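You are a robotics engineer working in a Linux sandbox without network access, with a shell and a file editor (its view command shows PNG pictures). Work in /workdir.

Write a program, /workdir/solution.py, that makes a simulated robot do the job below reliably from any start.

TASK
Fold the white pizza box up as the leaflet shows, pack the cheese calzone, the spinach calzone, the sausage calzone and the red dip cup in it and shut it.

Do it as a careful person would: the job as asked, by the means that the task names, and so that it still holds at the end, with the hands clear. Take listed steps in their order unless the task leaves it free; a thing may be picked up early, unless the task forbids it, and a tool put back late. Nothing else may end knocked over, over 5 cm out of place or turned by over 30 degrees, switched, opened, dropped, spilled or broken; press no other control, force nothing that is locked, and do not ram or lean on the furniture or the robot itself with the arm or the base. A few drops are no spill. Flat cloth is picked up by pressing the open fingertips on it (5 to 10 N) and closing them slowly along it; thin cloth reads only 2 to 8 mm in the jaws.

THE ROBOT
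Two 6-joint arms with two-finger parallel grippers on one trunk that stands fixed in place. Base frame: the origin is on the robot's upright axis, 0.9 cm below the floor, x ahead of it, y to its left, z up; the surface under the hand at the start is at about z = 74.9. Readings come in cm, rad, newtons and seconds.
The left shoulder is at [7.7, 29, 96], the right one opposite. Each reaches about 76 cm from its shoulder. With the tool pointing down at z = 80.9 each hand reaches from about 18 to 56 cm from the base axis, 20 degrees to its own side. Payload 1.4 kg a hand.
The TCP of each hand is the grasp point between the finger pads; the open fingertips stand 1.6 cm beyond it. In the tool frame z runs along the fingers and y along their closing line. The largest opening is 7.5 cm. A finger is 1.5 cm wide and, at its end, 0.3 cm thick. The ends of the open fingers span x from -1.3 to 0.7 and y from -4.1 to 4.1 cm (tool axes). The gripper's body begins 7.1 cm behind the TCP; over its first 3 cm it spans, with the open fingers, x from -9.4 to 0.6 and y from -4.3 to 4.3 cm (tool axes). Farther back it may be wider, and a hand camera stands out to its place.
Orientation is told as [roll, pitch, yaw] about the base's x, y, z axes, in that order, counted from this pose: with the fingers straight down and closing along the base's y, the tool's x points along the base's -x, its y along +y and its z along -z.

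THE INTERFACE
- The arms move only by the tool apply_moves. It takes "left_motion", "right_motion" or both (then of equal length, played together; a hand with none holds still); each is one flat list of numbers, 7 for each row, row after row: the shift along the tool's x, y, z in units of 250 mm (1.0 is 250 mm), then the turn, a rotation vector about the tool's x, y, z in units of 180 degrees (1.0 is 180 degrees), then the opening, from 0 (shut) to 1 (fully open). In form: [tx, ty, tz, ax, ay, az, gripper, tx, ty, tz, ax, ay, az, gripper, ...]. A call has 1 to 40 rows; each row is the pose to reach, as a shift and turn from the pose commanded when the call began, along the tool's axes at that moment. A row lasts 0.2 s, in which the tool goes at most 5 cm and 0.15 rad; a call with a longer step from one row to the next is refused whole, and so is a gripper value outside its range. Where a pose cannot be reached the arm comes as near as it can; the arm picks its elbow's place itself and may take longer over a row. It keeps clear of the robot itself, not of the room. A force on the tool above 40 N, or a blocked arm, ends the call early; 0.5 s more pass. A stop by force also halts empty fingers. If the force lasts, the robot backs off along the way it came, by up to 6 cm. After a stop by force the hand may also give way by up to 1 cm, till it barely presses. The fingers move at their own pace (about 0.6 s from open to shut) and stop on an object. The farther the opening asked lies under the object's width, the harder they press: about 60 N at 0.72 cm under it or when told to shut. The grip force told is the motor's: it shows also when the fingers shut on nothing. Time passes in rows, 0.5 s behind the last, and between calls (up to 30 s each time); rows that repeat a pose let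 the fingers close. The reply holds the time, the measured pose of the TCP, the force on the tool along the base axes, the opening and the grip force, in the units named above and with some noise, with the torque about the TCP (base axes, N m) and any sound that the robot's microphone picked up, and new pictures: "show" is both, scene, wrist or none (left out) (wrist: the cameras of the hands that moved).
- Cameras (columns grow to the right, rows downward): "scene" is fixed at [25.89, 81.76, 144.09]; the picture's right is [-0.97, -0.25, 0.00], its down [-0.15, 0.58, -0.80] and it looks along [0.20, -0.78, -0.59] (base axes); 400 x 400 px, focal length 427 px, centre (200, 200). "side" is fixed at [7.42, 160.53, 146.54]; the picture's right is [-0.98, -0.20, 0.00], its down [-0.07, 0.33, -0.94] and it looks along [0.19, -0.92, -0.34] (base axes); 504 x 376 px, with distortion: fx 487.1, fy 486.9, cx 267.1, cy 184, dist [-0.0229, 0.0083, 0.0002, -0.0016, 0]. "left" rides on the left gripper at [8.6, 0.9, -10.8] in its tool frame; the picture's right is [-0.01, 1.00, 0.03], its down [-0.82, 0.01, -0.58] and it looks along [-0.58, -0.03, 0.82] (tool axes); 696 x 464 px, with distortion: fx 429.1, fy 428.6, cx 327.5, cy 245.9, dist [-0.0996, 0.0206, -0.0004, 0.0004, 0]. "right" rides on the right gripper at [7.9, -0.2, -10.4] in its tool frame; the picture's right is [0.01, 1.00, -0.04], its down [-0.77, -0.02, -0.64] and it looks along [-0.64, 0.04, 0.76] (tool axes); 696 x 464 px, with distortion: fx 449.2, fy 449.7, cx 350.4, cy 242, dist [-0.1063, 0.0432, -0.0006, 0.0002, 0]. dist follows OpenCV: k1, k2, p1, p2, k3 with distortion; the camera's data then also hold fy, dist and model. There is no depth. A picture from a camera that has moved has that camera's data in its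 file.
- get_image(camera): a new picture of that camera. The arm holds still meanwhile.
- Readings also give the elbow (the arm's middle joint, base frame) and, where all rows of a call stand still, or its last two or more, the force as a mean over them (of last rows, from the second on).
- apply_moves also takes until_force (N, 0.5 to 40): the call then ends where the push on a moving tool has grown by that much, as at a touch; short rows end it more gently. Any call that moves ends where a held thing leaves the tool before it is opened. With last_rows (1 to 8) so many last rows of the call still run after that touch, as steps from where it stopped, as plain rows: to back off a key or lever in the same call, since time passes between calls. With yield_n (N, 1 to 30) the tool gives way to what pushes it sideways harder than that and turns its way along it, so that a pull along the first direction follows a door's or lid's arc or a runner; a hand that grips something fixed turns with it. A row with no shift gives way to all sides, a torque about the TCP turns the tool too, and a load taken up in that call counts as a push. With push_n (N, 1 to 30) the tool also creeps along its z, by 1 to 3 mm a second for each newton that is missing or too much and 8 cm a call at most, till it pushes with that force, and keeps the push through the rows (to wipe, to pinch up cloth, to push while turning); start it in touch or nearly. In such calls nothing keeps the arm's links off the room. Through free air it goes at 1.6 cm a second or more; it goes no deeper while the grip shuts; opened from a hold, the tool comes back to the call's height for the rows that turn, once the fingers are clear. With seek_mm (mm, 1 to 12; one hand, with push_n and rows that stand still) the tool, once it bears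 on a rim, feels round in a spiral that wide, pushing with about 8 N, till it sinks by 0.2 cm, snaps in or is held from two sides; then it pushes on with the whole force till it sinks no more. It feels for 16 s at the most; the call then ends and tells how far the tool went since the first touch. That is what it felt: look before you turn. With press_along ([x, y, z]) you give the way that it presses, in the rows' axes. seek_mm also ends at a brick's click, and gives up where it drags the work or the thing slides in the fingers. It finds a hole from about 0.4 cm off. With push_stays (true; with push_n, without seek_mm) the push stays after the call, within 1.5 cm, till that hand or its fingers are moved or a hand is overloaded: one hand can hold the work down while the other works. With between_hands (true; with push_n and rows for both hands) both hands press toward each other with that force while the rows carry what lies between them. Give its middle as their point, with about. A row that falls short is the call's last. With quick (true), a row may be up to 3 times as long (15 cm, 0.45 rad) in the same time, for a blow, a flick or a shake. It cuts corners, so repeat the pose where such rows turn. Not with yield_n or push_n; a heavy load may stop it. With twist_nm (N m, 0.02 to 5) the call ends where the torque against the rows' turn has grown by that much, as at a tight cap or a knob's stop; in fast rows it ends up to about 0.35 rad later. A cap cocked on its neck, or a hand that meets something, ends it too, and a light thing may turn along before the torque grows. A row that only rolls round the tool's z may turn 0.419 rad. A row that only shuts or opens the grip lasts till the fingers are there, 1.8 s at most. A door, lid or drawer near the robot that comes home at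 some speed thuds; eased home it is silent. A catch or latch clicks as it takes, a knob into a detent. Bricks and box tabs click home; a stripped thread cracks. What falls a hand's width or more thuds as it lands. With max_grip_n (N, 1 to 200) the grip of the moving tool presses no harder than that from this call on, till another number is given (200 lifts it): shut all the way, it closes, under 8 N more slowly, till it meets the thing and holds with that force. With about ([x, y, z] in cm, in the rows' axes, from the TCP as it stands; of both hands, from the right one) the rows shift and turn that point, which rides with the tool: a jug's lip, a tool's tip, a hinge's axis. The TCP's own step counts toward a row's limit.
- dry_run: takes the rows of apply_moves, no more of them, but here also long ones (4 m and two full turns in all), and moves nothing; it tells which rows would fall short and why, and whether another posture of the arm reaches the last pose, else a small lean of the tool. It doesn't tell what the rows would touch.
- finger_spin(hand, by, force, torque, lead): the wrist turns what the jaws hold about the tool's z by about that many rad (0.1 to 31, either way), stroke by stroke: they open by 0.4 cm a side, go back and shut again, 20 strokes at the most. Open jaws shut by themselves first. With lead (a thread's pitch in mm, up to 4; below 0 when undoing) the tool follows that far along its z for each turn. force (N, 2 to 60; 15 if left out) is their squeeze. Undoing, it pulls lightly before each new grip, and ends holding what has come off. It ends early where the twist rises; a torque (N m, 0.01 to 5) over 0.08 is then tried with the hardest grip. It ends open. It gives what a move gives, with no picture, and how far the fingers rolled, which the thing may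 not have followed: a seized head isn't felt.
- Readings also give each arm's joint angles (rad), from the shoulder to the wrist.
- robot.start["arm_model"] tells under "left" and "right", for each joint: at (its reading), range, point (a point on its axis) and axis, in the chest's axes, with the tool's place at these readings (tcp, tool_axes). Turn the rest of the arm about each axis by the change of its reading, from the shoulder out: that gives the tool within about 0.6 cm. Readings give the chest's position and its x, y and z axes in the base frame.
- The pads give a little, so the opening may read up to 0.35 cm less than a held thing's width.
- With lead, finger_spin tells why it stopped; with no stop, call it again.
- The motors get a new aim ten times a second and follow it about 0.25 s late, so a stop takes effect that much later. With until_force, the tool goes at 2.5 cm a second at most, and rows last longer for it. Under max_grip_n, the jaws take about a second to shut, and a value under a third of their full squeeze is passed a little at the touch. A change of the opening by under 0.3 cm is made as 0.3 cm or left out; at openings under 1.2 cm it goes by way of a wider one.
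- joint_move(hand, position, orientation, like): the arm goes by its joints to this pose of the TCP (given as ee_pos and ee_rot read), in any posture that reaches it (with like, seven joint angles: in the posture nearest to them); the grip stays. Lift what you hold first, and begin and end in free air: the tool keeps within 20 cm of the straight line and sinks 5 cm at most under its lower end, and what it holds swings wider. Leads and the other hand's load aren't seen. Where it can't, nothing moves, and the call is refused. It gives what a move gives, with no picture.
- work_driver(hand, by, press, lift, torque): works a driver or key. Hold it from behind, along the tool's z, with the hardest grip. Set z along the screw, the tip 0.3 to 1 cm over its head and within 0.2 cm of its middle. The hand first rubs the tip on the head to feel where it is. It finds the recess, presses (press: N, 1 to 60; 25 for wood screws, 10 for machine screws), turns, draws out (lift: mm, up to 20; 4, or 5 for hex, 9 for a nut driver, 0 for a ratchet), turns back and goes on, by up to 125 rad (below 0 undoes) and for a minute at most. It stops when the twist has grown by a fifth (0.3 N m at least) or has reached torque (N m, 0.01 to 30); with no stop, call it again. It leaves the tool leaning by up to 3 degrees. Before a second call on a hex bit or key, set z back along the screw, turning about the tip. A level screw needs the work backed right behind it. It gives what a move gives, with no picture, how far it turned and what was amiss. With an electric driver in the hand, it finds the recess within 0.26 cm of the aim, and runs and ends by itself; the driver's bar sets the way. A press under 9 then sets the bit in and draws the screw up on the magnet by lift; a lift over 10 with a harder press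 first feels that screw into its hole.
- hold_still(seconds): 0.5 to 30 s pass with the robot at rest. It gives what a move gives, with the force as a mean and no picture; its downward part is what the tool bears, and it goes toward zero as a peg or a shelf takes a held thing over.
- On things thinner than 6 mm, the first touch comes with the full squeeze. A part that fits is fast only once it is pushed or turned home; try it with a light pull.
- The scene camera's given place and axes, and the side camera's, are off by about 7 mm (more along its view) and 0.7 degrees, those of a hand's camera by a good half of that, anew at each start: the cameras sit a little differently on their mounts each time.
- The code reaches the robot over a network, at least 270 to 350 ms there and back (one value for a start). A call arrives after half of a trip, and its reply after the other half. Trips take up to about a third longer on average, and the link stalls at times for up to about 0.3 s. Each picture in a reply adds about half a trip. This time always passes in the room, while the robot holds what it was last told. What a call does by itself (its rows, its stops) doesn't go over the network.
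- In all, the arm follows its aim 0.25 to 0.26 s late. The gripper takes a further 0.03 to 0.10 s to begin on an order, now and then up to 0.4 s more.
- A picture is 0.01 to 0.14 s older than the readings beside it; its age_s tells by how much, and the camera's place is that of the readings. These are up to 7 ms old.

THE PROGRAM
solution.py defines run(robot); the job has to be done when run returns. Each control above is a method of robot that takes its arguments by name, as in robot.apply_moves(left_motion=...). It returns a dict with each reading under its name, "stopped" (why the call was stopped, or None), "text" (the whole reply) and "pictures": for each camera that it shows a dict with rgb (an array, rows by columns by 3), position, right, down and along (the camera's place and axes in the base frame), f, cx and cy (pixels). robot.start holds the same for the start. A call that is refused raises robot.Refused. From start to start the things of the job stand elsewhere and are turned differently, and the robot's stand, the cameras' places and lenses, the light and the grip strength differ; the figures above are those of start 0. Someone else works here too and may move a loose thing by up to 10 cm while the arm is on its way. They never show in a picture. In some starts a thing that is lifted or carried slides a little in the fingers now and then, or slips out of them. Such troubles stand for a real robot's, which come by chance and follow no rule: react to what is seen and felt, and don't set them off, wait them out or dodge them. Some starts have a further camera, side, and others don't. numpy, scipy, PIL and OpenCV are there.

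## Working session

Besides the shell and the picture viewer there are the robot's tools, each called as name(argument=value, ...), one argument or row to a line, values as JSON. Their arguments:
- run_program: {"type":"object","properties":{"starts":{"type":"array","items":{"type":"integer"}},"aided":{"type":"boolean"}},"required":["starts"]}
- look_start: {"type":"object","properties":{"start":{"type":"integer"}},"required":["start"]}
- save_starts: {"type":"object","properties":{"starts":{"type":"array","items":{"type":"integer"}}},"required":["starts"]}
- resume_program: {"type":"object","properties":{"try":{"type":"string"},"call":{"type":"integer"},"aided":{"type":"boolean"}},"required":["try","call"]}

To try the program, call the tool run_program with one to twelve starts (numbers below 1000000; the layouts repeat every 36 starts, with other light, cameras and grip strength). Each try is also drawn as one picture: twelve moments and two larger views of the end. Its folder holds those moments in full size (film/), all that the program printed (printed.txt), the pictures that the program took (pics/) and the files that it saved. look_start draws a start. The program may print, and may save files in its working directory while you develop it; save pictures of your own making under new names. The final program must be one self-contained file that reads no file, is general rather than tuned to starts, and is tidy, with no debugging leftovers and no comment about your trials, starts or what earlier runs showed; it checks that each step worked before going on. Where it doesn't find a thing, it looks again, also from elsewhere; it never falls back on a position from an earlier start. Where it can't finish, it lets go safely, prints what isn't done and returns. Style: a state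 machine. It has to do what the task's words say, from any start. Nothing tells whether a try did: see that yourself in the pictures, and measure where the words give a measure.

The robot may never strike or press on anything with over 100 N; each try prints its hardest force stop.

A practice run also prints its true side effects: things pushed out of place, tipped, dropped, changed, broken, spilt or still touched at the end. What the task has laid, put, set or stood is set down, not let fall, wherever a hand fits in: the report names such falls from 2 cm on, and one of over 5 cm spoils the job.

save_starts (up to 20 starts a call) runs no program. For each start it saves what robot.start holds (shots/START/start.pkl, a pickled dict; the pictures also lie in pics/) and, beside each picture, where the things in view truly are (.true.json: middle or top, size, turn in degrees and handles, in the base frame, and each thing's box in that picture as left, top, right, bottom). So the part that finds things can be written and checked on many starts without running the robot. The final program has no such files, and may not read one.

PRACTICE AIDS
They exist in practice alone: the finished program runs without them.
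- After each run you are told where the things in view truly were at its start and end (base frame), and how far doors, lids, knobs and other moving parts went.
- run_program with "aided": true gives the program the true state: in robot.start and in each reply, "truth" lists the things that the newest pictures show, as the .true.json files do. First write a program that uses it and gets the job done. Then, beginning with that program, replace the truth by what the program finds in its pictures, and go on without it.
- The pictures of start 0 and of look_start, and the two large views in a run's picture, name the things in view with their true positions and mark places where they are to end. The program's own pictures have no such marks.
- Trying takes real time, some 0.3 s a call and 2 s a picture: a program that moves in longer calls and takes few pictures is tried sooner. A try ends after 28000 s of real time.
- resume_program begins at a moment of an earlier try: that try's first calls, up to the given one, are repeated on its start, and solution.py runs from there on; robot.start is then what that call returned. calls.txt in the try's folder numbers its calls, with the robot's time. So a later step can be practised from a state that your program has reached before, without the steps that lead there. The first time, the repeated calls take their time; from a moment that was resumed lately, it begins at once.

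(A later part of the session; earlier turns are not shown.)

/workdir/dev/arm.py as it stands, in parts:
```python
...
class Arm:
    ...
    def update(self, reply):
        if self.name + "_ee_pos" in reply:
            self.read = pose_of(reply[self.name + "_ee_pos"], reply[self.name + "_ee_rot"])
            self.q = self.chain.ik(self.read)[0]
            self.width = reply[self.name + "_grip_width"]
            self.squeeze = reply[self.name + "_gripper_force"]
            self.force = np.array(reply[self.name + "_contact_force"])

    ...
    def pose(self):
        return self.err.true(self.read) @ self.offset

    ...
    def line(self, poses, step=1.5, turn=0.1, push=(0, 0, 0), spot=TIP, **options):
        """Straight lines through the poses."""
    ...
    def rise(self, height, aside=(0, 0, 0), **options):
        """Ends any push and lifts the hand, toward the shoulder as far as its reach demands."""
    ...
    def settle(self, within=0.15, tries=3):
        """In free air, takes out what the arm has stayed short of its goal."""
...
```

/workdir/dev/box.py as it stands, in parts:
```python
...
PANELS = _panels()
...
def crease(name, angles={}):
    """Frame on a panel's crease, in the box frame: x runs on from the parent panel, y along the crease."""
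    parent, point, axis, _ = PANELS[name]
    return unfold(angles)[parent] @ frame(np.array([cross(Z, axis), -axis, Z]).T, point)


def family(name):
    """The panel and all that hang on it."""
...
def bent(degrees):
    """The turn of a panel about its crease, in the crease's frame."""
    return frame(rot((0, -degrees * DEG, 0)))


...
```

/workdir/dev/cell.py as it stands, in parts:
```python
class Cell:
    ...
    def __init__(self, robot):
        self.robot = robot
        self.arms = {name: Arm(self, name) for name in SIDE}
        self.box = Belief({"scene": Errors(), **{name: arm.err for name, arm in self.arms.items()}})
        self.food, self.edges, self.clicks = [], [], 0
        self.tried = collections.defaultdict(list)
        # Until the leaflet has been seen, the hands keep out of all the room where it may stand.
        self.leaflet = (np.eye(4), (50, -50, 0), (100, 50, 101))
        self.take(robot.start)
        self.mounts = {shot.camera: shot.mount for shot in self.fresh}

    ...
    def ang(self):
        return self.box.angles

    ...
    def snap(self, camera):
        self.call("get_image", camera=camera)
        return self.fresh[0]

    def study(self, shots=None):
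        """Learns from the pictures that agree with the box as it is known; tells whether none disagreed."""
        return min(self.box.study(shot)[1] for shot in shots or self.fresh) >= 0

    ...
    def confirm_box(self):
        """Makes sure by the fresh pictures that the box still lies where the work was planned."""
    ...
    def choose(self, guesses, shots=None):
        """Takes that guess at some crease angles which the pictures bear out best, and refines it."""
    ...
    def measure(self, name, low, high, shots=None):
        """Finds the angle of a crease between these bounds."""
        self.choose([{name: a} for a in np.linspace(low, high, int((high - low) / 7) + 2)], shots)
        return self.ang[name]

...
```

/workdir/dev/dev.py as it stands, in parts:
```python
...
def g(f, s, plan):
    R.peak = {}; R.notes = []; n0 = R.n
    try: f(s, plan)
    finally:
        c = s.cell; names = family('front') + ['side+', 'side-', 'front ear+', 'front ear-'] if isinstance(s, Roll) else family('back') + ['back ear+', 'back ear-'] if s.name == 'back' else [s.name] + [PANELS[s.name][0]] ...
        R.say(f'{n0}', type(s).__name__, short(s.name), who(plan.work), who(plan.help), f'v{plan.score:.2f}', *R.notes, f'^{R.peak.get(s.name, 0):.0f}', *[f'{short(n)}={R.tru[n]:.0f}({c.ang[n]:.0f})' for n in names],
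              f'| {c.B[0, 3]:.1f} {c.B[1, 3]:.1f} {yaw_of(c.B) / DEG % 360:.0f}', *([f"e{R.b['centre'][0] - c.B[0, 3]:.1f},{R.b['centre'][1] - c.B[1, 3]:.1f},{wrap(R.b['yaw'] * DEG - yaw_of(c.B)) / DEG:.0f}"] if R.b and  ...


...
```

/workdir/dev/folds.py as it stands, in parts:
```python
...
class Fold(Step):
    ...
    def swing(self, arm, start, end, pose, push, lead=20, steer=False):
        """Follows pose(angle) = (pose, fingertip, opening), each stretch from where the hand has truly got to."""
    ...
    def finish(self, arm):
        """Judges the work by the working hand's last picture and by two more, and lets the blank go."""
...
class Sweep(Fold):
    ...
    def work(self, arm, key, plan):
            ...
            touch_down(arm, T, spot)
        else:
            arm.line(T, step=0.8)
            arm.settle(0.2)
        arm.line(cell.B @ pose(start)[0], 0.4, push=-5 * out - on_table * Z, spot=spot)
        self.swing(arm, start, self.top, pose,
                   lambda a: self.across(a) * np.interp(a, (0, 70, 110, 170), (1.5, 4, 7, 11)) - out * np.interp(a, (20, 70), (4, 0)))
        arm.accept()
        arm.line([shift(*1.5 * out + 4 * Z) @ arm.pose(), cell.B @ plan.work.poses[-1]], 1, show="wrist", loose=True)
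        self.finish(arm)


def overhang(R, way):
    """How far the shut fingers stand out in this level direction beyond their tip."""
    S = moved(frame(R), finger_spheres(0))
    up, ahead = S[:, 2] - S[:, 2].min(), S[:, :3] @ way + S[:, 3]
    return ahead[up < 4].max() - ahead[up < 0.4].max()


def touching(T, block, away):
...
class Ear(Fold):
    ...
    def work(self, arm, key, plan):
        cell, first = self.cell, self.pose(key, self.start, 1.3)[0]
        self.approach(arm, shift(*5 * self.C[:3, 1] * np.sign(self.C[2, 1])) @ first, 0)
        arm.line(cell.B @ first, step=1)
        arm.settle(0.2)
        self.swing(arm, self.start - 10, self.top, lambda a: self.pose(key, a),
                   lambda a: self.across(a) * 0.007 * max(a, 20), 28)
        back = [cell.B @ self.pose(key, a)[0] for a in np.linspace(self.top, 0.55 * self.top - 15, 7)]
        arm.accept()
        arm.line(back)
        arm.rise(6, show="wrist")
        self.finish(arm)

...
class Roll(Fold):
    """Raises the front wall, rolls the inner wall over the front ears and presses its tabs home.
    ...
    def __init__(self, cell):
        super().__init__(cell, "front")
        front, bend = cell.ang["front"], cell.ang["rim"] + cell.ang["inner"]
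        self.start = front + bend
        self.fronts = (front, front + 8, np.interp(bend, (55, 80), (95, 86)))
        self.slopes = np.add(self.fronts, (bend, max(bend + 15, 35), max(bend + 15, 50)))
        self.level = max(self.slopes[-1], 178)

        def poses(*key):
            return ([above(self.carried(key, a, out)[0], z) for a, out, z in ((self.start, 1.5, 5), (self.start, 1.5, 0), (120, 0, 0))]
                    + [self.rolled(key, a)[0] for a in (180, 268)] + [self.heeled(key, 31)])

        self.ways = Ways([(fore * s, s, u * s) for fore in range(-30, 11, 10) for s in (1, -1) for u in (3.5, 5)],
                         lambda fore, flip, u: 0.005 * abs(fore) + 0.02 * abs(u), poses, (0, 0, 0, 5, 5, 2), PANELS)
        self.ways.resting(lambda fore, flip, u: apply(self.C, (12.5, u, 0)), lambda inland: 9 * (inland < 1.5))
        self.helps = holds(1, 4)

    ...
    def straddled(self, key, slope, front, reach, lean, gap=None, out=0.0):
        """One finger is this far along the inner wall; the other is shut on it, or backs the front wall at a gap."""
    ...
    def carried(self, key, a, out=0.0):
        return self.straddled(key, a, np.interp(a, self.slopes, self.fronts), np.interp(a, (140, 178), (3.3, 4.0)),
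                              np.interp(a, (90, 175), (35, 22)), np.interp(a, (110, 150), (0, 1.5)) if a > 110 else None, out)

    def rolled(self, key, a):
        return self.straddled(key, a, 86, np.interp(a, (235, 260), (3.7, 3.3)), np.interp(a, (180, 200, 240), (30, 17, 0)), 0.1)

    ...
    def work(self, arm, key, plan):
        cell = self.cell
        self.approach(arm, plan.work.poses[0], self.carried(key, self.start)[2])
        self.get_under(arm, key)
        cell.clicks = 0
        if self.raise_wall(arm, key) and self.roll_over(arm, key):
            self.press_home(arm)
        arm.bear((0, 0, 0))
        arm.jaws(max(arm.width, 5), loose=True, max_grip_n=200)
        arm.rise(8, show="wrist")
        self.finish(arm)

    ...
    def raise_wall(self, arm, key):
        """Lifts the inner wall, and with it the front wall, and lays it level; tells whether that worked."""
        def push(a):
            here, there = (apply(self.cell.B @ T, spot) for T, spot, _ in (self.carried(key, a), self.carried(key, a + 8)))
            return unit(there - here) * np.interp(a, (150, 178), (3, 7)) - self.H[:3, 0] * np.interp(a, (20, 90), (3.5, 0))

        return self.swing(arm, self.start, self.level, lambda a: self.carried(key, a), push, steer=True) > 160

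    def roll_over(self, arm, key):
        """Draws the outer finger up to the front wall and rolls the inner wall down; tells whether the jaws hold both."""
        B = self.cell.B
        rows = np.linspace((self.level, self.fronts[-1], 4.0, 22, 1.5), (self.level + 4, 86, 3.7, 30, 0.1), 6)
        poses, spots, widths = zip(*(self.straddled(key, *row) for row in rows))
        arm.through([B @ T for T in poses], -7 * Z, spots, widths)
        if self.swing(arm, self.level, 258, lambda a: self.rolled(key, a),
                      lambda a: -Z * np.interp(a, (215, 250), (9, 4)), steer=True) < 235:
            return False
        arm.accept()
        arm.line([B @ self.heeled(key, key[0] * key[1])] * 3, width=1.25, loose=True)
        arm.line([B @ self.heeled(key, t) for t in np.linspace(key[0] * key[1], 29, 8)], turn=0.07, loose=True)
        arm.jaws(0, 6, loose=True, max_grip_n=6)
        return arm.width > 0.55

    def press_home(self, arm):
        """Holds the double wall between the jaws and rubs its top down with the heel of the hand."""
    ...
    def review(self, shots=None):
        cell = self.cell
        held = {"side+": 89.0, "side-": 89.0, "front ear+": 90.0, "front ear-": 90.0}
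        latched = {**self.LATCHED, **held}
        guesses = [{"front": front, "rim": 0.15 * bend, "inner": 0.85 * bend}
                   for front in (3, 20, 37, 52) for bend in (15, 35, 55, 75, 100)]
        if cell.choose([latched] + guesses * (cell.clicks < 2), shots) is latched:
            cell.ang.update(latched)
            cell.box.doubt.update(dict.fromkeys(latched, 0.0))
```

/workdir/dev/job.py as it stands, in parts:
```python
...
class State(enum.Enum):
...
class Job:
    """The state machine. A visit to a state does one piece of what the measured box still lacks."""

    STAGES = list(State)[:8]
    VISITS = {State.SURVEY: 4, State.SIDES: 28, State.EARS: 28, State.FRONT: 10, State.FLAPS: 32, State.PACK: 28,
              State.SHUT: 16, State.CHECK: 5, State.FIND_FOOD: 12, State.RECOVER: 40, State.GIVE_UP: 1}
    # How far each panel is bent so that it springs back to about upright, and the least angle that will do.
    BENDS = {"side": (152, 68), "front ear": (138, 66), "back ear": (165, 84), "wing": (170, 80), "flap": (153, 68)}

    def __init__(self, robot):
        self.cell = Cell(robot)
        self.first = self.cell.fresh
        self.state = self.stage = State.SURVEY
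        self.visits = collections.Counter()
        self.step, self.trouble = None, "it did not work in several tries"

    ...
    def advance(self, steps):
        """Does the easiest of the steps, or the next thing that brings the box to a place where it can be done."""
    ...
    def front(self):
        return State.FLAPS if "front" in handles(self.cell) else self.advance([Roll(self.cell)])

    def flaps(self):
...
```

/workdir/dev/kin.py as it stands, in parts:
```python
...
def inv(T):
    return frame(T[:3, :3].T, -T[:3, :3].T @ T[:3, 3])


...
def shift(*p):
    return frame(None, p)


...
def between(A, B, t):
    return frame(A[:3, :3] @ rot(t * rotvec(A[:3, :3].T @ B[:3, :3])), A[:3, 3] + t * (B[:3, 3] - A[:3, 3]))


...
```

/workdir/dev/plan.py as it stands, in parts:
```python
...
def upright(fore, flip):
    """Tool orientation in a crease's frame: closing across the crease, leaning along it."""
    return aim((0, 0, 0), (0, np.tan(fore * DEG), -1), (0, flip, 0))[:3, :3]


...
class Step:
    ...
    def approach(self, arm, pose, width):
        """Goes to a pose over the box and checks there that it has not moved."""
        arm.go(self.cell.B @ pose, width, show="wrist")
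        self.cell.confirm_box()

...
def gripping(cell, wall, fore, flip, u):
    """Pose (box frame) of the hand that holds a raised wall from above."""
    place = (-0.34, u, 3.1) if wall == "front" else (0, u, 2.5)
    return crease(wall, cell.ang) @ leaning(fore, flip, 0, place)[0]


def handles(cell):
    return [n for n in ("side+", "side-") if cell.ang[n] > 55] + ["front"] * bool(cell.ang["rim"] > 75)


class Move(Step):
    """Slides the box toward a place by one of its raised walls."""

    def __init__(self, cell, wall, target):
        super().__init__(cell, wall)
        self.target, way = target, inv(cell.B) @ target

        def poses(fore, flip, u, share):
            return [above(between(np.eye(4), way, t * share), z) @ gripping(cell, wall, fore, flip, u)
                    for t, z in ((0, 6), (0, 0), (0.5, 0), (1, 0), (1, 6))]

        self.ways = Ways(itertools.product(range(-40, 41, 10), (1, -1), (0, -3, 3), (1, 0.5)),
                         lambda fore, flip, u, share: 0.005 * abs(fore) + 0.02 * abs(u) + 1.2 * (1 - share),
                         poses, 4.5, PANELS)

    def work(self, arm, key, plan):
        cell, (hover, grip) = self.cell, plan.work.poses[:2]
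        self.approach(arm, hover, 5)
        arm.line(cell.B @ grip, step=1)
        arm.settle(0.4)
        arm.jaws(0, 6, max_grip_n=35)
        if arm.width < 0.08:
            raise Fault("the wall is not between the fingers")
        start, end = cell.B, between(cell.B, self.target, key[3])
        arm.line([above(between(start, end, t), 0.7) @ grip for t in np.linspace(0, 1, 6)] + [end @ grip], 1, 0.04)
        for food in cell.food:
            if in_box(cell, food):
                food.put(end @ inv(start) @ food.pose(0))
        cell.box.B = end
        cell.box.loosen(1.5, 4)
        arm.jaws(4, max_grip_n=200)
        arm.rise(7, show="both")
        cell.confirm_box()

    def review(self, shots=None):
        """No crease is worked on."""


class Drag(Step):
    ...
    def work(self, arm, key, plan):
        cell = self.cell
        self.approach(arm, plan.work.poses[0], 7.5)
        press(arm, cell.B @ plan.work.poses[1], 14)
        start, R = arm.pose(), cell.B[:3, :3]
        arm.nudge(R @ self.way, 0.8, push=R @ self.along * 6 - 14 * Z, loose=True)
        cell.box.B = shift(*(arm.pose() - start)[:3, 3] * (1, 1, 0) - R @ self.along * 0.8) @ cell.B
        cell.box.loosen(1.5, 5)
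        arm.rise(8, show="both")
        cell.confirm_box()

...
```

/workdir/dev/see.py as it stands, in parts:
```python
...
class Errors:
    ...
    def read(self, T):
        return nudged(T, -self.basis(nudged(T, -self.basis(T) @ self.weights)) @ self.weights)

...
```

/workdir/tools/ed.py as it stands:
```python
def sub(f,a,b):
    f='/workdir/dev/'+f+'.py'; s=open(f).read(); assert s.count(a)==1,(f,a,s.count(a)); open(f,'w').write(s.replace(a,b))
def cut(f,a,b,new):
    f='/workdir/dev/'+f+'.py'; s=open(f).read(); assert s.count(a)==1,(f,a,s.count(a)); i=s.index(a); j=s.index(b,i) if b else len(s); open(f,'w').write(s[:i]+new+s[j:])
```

View /workdir/tmp/a.png

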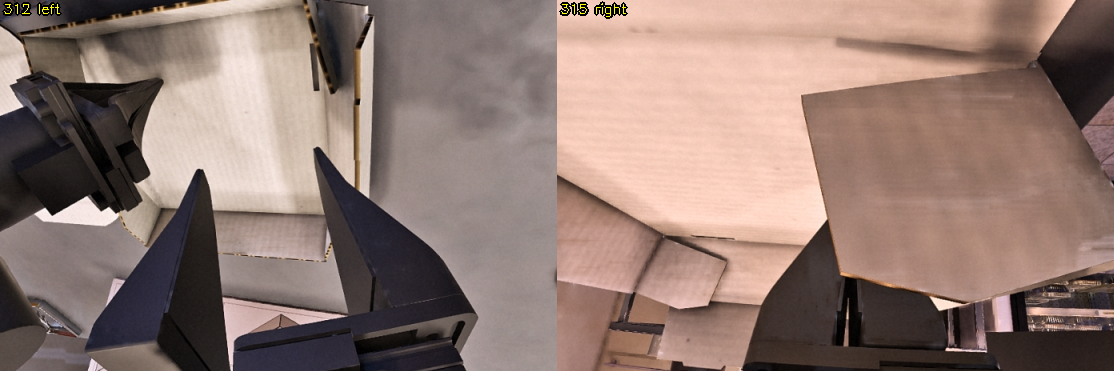

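```bash
cd /workdir && cat > tmp/e.py <<'E'
exec(open('/workdir/tools/ed.py').read())
sub('folds','(front, front + 8, np.interp(bend, (55, 80), (95, 86)))','(front, front + 8, max(front + 10, 76))')
sub('folds','np.interp(a, (140, 178), (3.3, 4.0)),','np.interp(a, (100, 150), (3.4, 3.7)),')
sub('folds','''        return self.straddled(key, a, 86, np.interp(a, (235, 260), (3.7, 3.3)), np.interp(a, (180, 200, 240), (30, 17, 0)), 0.1)''',
'''        return self.straddled(key, a, np.interp(a, (180, 230), (77, 86)), np.interp(a, (235, 260), (3.6, 3.3)),
                              np.interp(a, (180, 200, 240), (30, 17, 0)), 0.1)''')
sub('folds','(self.level, self.fronts[-1], 4.0, 22, 1.5), (self.level + 4, 86, 3.7, 30, 0.1)','(self.level, 76, 3.7, 26, 1.2), (self.level + 4, 77, 3.6, 30, 0.1)')
sub('folds','np.interp(a, (90, 175), (35, 22)), np.interp(a, (110, 150), (0, 1.5))','np.interp(a, (90, 175), (35, 26)), np.interp(a, (110, 150), (0, 1.2))')
sub('folds','max(self.slopes[-1], 178)','max(self.slopes[-1], 172)')
sub('folds','push, steer=True) > 160','push, steer=True) > 150')
sub('folds','''        if self.raise_wall(arm, key) and self.roll_over(arm, key):
            self.press_home(arm)''','''        if self.raise_wall(arm, key):
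            cell.ang["front"] = 48
            if self.roll_over(arm, key):
                self.press_home(arm)''')
sub('folds','for front in (3, 20, 37, 52) for bend in','for front in (3, 18, 33, 48) if front > cell.ang["front"] - 12 for bend in')
sub('plan','''    """Slides the box toward a place by one of its raised walls."""''','''    """Slides the box toward a place by one of its raised walls. The grip also stands a leaning side upright."""''')
sub('plan','''        self.target, way = target, inv(cell.B) @ target
''','''        self.way = way = inv(cell.B) @ target
''')
sub('plan','between(cell.B, self.target, key[3])','between(cell.B, cell.B @ self.way, key[3])')
sub('plan','''        arm.rise(7, show="both")
        cell.confirm_box()

    def review(self, shots=None):
        """No crease is worked on."""
''','''        arm.rise(7, show="wrist")
        shots = cell.fresh
        self.review([cell.snap("scene")] + shots)

    def review(self, shots=None):
        if "side" in self.name:
            self.cell.measure(self.name, 62, 92, shots)
        else:
            self.cell.study(shots)
''')
sub('plan','''    return crease(wall, cell.ang) @ leaning(fore, flip, 0, place)[0]''','''    return crease(wall, cell.ang) @ bent(0 if wall == "front" else -3) @ leaning(fore, flip, 0, place)[0]''')
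sub('job','"side": (152, 68)','"side": (164, 79)')
sub('job','''        return State.FLAPS if "front" in handles(self.cell) else self.advance([Roll(self.cell)])
''','''        cell = self.cell
        if "front" in handles(cell):
            return State.FLAPS
        # The ears of a side that leans outward stand too high for the inner wall.
        leaning = [name for name in ("side+", "side-") if cell.ang[name] < min(81, cell.upright.get(name, 90) - 4)]
        return self.advance([Move(cell, name, cell.B) for name in leaning] or [Roll(cell)])
''')
sub('job','leaning = [name','low = [name'); sub('job','for name in leaning]','for name in low]')
sub('plan','''            self.cell.measure(self.name, 62, 92, shots)''','''            self.cell.upright[self.name] = self.cell.measure(self.name, 62, 92, shots)''')
sub('cell','self.food, self.edges, self.clicks = [], [], 0','self.food, self.edges, self.upright, self.clicks = [], [], {}, 0')
sub('folds','''        cell, first = self.cell, self.pose(key, self.start, 1.3)[0]
        self.approach(arm, shift(*5 * self.C[:3, 1] * np.sign(self.C[2, 1])) @ first, 0)
        arm.line(cell.B @ first, step=1)
        arm.settle(0.2)
        self.swing(arm, self.start - 10,''','''        cell, up = self.cell, shift(*5 * self.C[:3, 1] * np.sign(self.C[2, 1]))
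        self.approach(arm, up @ self.pose(key, self.start, 1.3)[0], 0)
        start = cell.measure(self.name, self.start - 30, self.start + 20)
        first = self.pose(key, start, 1.5)[0]
        arm.line([cell.B @ up @ first, cell.B @ first], step=1)
        arm.settle(0.2)
        self.swing(arm, start - 10,''')
sub('folds','''show="wrist", loose=True)
        self.finish(arm)
''','''show="wrist", loose=True)
        self.finish(arm)

    def review(self, shots=None):
        """A side that is bent far over bends its ears backward."""
        ears = family(self.name)[1:]
        self.cell.box.doubt.update(dict.fromkeys(ears, 12.0))
        super().review(shots)
        if ears:
            self.cell.choose([dict.fromkeys(ears, angle) for angle in (0, -12, -24, -36, -48)], shots)
''')
sub('dev',"[s.name] + [PANELS[s.name][0]] * ('ear' in s.name or s.name == 'inner')","family(s.name)[:2] + [PANELS[s.name][0]] * ('ear' in s.name or s.name == 'inner')")
E
python3 tmp/e.py; printf "MAXFAULT = 3\nJob.VISITS[State.FRONT] = 5\n" > dev/x3.py && ./mk blob x3
```

```text
(no output)
```

resume_program(
  try="072_start22",
  call=285,
  aided=true,
)

```text
start 22: the program ran to its end; ended at 991 s after 106 calls; force stops 0; side effects: none; picture: runs/074_start22/film.png
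truly, at the start (base frame, cm): white pizza box middle [41.6, 22.0, 73.5], turned -177.0 degrees; cheese calzone middle [31.1, -35.8, 74.4], turned 66.0 degrees; white pizza box inside top [41.6, 21.9, 73.7], turned -177.0 degrees; spinach calzone middle [27.0, 52.6, 74.4], turned 132.0 degrees; sausage calzone middle [55.5, 52.8, 74.4], turned 137.0 degrees; red dip cup middle [32.7, -17.6, 74.7], turned -81.0 degrees; white pizza box right front ear middle [28.2, 34.7, 73.5], turned to -0.0 degrees (shut 90.0, open 0.0); white pizza box right lid wing middle [31.0, -5.0, 73.5], turned to 0.0 degrees (shut 90.0, open 0.0); white pizza box right back ear middle [29.4, 8.2, 73.5], turned to 0.0 degrees (shut 90.0, open 0.0); white pizza box right side middle [28.8, 21.5, 73.5], turned to 0.0 degrees (shut 90.0, open 0.0); white pizza box front wall middle [41.0, 35.4, 73.5], turned to -0.0 degrees (shut 90.0, open 0.0); white pizza box wall top middle [40.8, 38.3, 73.5], turned to -0.0 degrees (shut 90.0, open 0.0); white pizza box inner wall middle [40.7, 41.3, 73.5], turned to 0.0 degrees (shut 90.0, open 0.0); white pizza box lid middle [42.8, -4.1, 73.5], turned to 0.0 degrees (shut 90.0, open 0.0); white pizza box back wall middle [42.2, 8.7, 73.5], turned to -0.0 degrees (shut 90.0, open 0.0); white pizza box lid flap middle [43.3, -16.4, 73.5], turned to 0.0 degrees (shut 90.0, open 0.0)
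truly, at the end (base frame, cm): white pizza box middle [37.8, 15.5, 73.5], turned 177.0 degrees; cheese calzone middle [31.1, -35.8, 74.4], turned 66.0 degrees; white pizza box inside top [37.7, 15.3, 73.7], turned 177.0 degrees; spinach calzone middle [27.0, 52.6, 74.4], turned 132.0 degrees; sausage calzone middle [55.5, 52.8, 74.4], turned 137.0 degrees; red dip cup middle [38.6, -39.5, 74.7], turned -140.0 degrees; white pizza box inner wall middle [38.5, 28.8, 80.9], turned to 44.4 degrees (shut 90.0, open 0.0); white pizza box right front ear middle [30.2, 27.0, 76.9], turned to 76.0 degrees (shut 90.0, open 0.0); white pizza box wall top middle [38.5, 29.4, 78.1], turned to 8.0 degrees (shut 90.0, open 0.0); white pizza box front wall middle [38.4, 27.7, 75.7], turned to 54.5 degrees (shut 90.0, open 0.0); white pizza box lid flap middle [35.6, -22.9, 73.5], turned to 0.0 degrees (shut 90.0, open 0.0); white pizza box left front ear middle [46.4, 26.0, 76.8], turned to 77.8 degrees (shut 90.0, open 0.0); white pizza box right side middle [26.8, 16.1, 76.1], turned to 73.1 degrees (shut 90.0, open 0.0); white pizza box right lid wing middle [24.5, -10.3, 73.5], turned to 0.3 degrees (shut 90.0, open 0.0); white pizza box left side middle [48.5, 14.9, 76.1], turned to 75.8 degrees (shut 90.0, open 0.0); white pizza box lid middle [36.3, -10.6, 73.5], turned to -0.0 degrees (shut 90.0, open 0.0)
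truly, parts that move: white pizza box right front ear turns from 90 (shut) to 0 (open) degrees: -0 at the start, -0 to 118.5 on the way, 76 at the end; white pizza box right lid wing turns from 90 (shut) to 0 (open) degrees: 0 at the start, 0 to 0.3 on the way, 0.3 at the end; white pizza box right back ear turns from 90 (shut) to 0 (open) degrees: 0 at the start, 0 to 86.1 on the way, 86 at the end; white pizza box right side turns from 90 (shut) to 0 (open) degrees: 0 at the start, 0 to 86.2 on the way, 73.1 at the end; white pizza box front wall turns from 90 (shut) to 0 (open) degrees: -0 at the start, -0 to 96.3 on the way, 54.5 at the end; white pizza box wall top turns from 90 (shut) to 0 (open) degrees: -0 at the start, -0 to 19.2 on the way, 8 at the end; white pizza box inner wall turns from 90 (shut) to 0 (open) degrees: 0 at the start, 0 to 77.6 on the way, 44.4 at the end; white pizza box lid turns from 90 (shut) to 0 (open) degrees: 0 at the start, 0 to 0 on the way, -0 at the end
Not done: roll the front wall over the ears, fold the lid's wings and flap, pack the food, shut the lid, check the shut box. Last trouble: it did not work in several tries.
[391] END FRONT faults 0 cpu 5
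```

```bash
cd /workdir && ./ln 074 "" 200
```

```text
== 074_start22
[293] 285 Move s- l(0,-1,3,1)  v0.92 ^86 s-=76(77) be-=88(91) | 37.9 15.3 177 e-0.5,-0.2,0
[302] 293 Move s+ r(-20,1,0,1)  v0.89 ^86 s+=73(75) be+=86(86) | 37.7 15.4 177 e-0.2,-0.3,-0
[331]   disagrees right 4
[332] 302 Roll front l(10,1,5) r(6,4,30,90,270) v0.57 sw168/8 sw186/6 ^96 front=54(54) rim=8(9) inner=32(31) s+=73(73) s-=75(74) fe+=76(75) fe-=77(74) | 37.6 15.4 178 e0.0,-0.2,-1
[358] 332 Roll front l(0,1,3.5) r(6,4,30,90,270) v0.52 sw168/4 sw195/7 ^94 front=54(53) rim=8(14) inner=44(37) s+=73(73) s-=76(78) fe+=76(75) fe-=78(74) | 37.6 15.5 178 e0.1,-0.1,-1
[383] 358 Roll front l(-10,1,3.5) r(0,4,30,90,270) v0.50 sw169/3 sw199/7 ^95 front=54(57) rim=8(7) inner=44(42) s+=73(73) s-=76(75) fe+=76(74) fe-=78(73) | 37.7 15.6 178 e0.1,-0.1,-1
[391] END FRONT faults 0 cpu 5
```

```bash
cd /workdir && ls && wc -l dev/*.py && cat mk && python3 tools/lg.py 074_start22 310 358 front rim inner side+ side- 'front ear+' 'front ear-' | sed 's/box.*  / /' | grep -v " r "
```

```text
__pycache__
blob
dev
ln
lp
mk
mockall
old
pics
runs
shots
solution.py
start0
tmp
tools
   244 dev/arm.py
     1 dev/blob.py
    96 dev/box.py
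    61 dev/cam.py
   155 dev/cell.py
   124 dev/dev.py
   373 dev/folds.py
    18 dev/head.py
   276 dev/job.py
   176 dev/kin.py
   129 dev/lid.py
   144 dev/pack.py
   299 dev/plan.py
   311 dev/see.py
    82 dev/solid.py
   138 dev/things.py
    51 dev/x1.py
    22 dev/x2.py
     2 dev/x3.py
  2702 total
#!/bin/bash
# ./mk [extra dev modules]   or   ./mk final
cd /workdir; M="head kin cam box solid see things arm cell plan folds lid pack job"
if [ "$1" != final ]; then M="$M $@ dev"; fi
python3 - $M <<'P'
import sys
open('solution.py','w').write('\n\n\n'.join(open(f'dev/{m}.py').read().strip('\n') for m in sys.argv[1:])+'\n')
P
python3 -m py_compile solution.py
310 l line<nudge 5.2,-21.7,0.5 F -2,-10,1 w0.0 g42  -0 1 13 73 76 73 69 
311 l through<swing 5.3,-20.8,2.6 F -4,-10,-0 w0.0 g42  -0 10 27 73 76 73 69 
312 l through<swing 5.3,-18.2,5.4 F -3,-7,-2 w0.0 g42  16 16 36 73 76 73 69 
313 l through<swing 5.3,-15.7,7.9 F -4,-5,-0 w0.0 g42  39 15 33 73 75 73 70 
314 l through<swing 5.3,-12.8,9.2 F -4,-5,-0 w0.0 g42  62 13 30 70 70 78 78 
315 l through<swing 5.4,-10.6,8.8 F -3,-5,1 w2.84 g0  84 12 28 69 70 87 87 
316 l through<swing 5.4,-10.3,7.4 F 1,-1,6 w4.97 g0  93 13 31 69 71 100 99 
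317 l through<swing 5.5,-10.3,6.4 F -1,-2,8 w5.3 g2  96 16 35 70 71 106 106 
318 l through<swing 5.5,-10.4,6.1 F 0,-1,11 w5.32 g3  96 17 38 70 71 108 107 
319 l through<roll_over 5.5,-10.1,6.2 F 2,2,7 w4.24 g1  96 17 39 71 71 108 108 
320 l through<swing 5.4,-9.8,6.2 F -4,-2,12 w4.01 g3  96 18 44 72 72 111 111 
321 l through<swing 5.5,-9.8,6.1 F -4,-2,14 w4.1 g3  96 19 47 72 73 112 112 
322 l through<swing 5.5,-9.7,6.0 F -3,-2,14 w3.88 g3  96 19 51 73 73 114 113 
323 l through<swing 5.5,-9.7,5.9 F -4,-0,16 w3.97 g3  96 19 53 73 74 114 114 
324 l through<swing 5.5,-9.7,5.8 F -4,-1,18 w3.86 g3  96 19 56 74 74 116 115 
325 l through<swing 5.5,-9.6,5.7 F -3,-1,18 w3.82 g3  96 19 59 75 75 116 116 
326 l bear<work 5.5,-9.5,6.1 F -2,-2,2 w3.74 g0  95 19 57 75 75 112 112 
327 l jaws<work 5.5,-9.9,6.1 F -3,-3,2 w5.04 g0  95 18 56 75 75 110 110 
328 l line<rise 5.8,-10.3,13.9 F 0,-0,-3 w5.05 g0  54 8 32 73 75 76 77 
329 l go<park 11.9,-28.0,22.0 F -3,-1,2 w7.45 g0  54 8 32 73 75 76 77 
336 l go<approach 4.3,-15.5,13.5 F 4,2,-1 w0.0 g42  54 8 32 73 75 76 77 
337 l line<get_under 3.4,-16.1,8.5 F -1,-0,2 w0.0 g41  54 8 32 73 75 76 77 
338 l settle<get_under 4.1,-16.1,8.3 F 0,1,2 w0.0 g42  54 8 32 73 75 76 77 
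339 l line<get_under 4.1,-14.2,8.1 F -5,-4,-1 w0.0 g42  55 8 32 73 74 76 77 
340 l through<swing 4.4,-12.3,8.4 F -3,-4,-1 w1.3 g0  71 9 33 70 72 82 83 
341 l through<swing 4.3,-10.4,7.7 F -3,-2,2 w3.96 g0  84 11 41 70 72 87 88 
342 l through<swing 4.4,-10.4,6.2 F 1,-0,7 w5.29 g2  86 14 52 70 72 93 91 
343 l through<swing 4.5,-10.0,5.8 F -1,-0,10 w5.32 g3  88 14 56 71 73 97 94 
344 l through<roll_over 4.4,-9.7,5.7 F 2,3,9 w4.26 g3  89 15 58 72 74 101 98 
345 l through<swing 4.4,-9.2,5.5 F -3,-1,10 w4.04 g3  94 16 59 74 75 110 107 
346 l through<swing 4.4,-9.1,5.5 F -4,-1,14 w3.84 g4  94 15 63 75 76 110 107 
347 l through<swing 4.4,-9.2,5.3 F -3,-1,16 w3.84 g3  94 16 65 76 77 112 108 
348 l through<swing 4.4,-9.2,5.2 F -3,-0,18 w3.7 g7  94 15 70 77 78 112 108 
349 l through<swing 4.4,-9.2,5.0 F -3,-1,19 w3.68 g9  94 16 73 78 79 113 109 
350 l through<swing 4.4,-9.3,4.9 F -2,-1,21 w3.64 g7  94 14 77 79 79 112 108 
351 l through<swing 4.4,-9.3,4.9 F -1,-2,24 w3.64 g8  93 15 78 80 80 112 109 
352 l bear<work 4.4,-9.1,5.0 F -2,-2,5 w3.61 g6  93 16 78 81 80 112 108 
353 l jaws<work 4.4,-9.2,5.1 F -0,-1,1 w5.0 g0  92 16 75 79 80 100 102 
354 l line<rise 4.6,-9.3,12.9 F 1,0,-3 w5.02 g0  54 8 44 73 76 76 78 
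355 l go<park 11.9,-28.3,21.6 F -4,-3,2 w7.5 g0  54 8 44 73 76 76 78 
```

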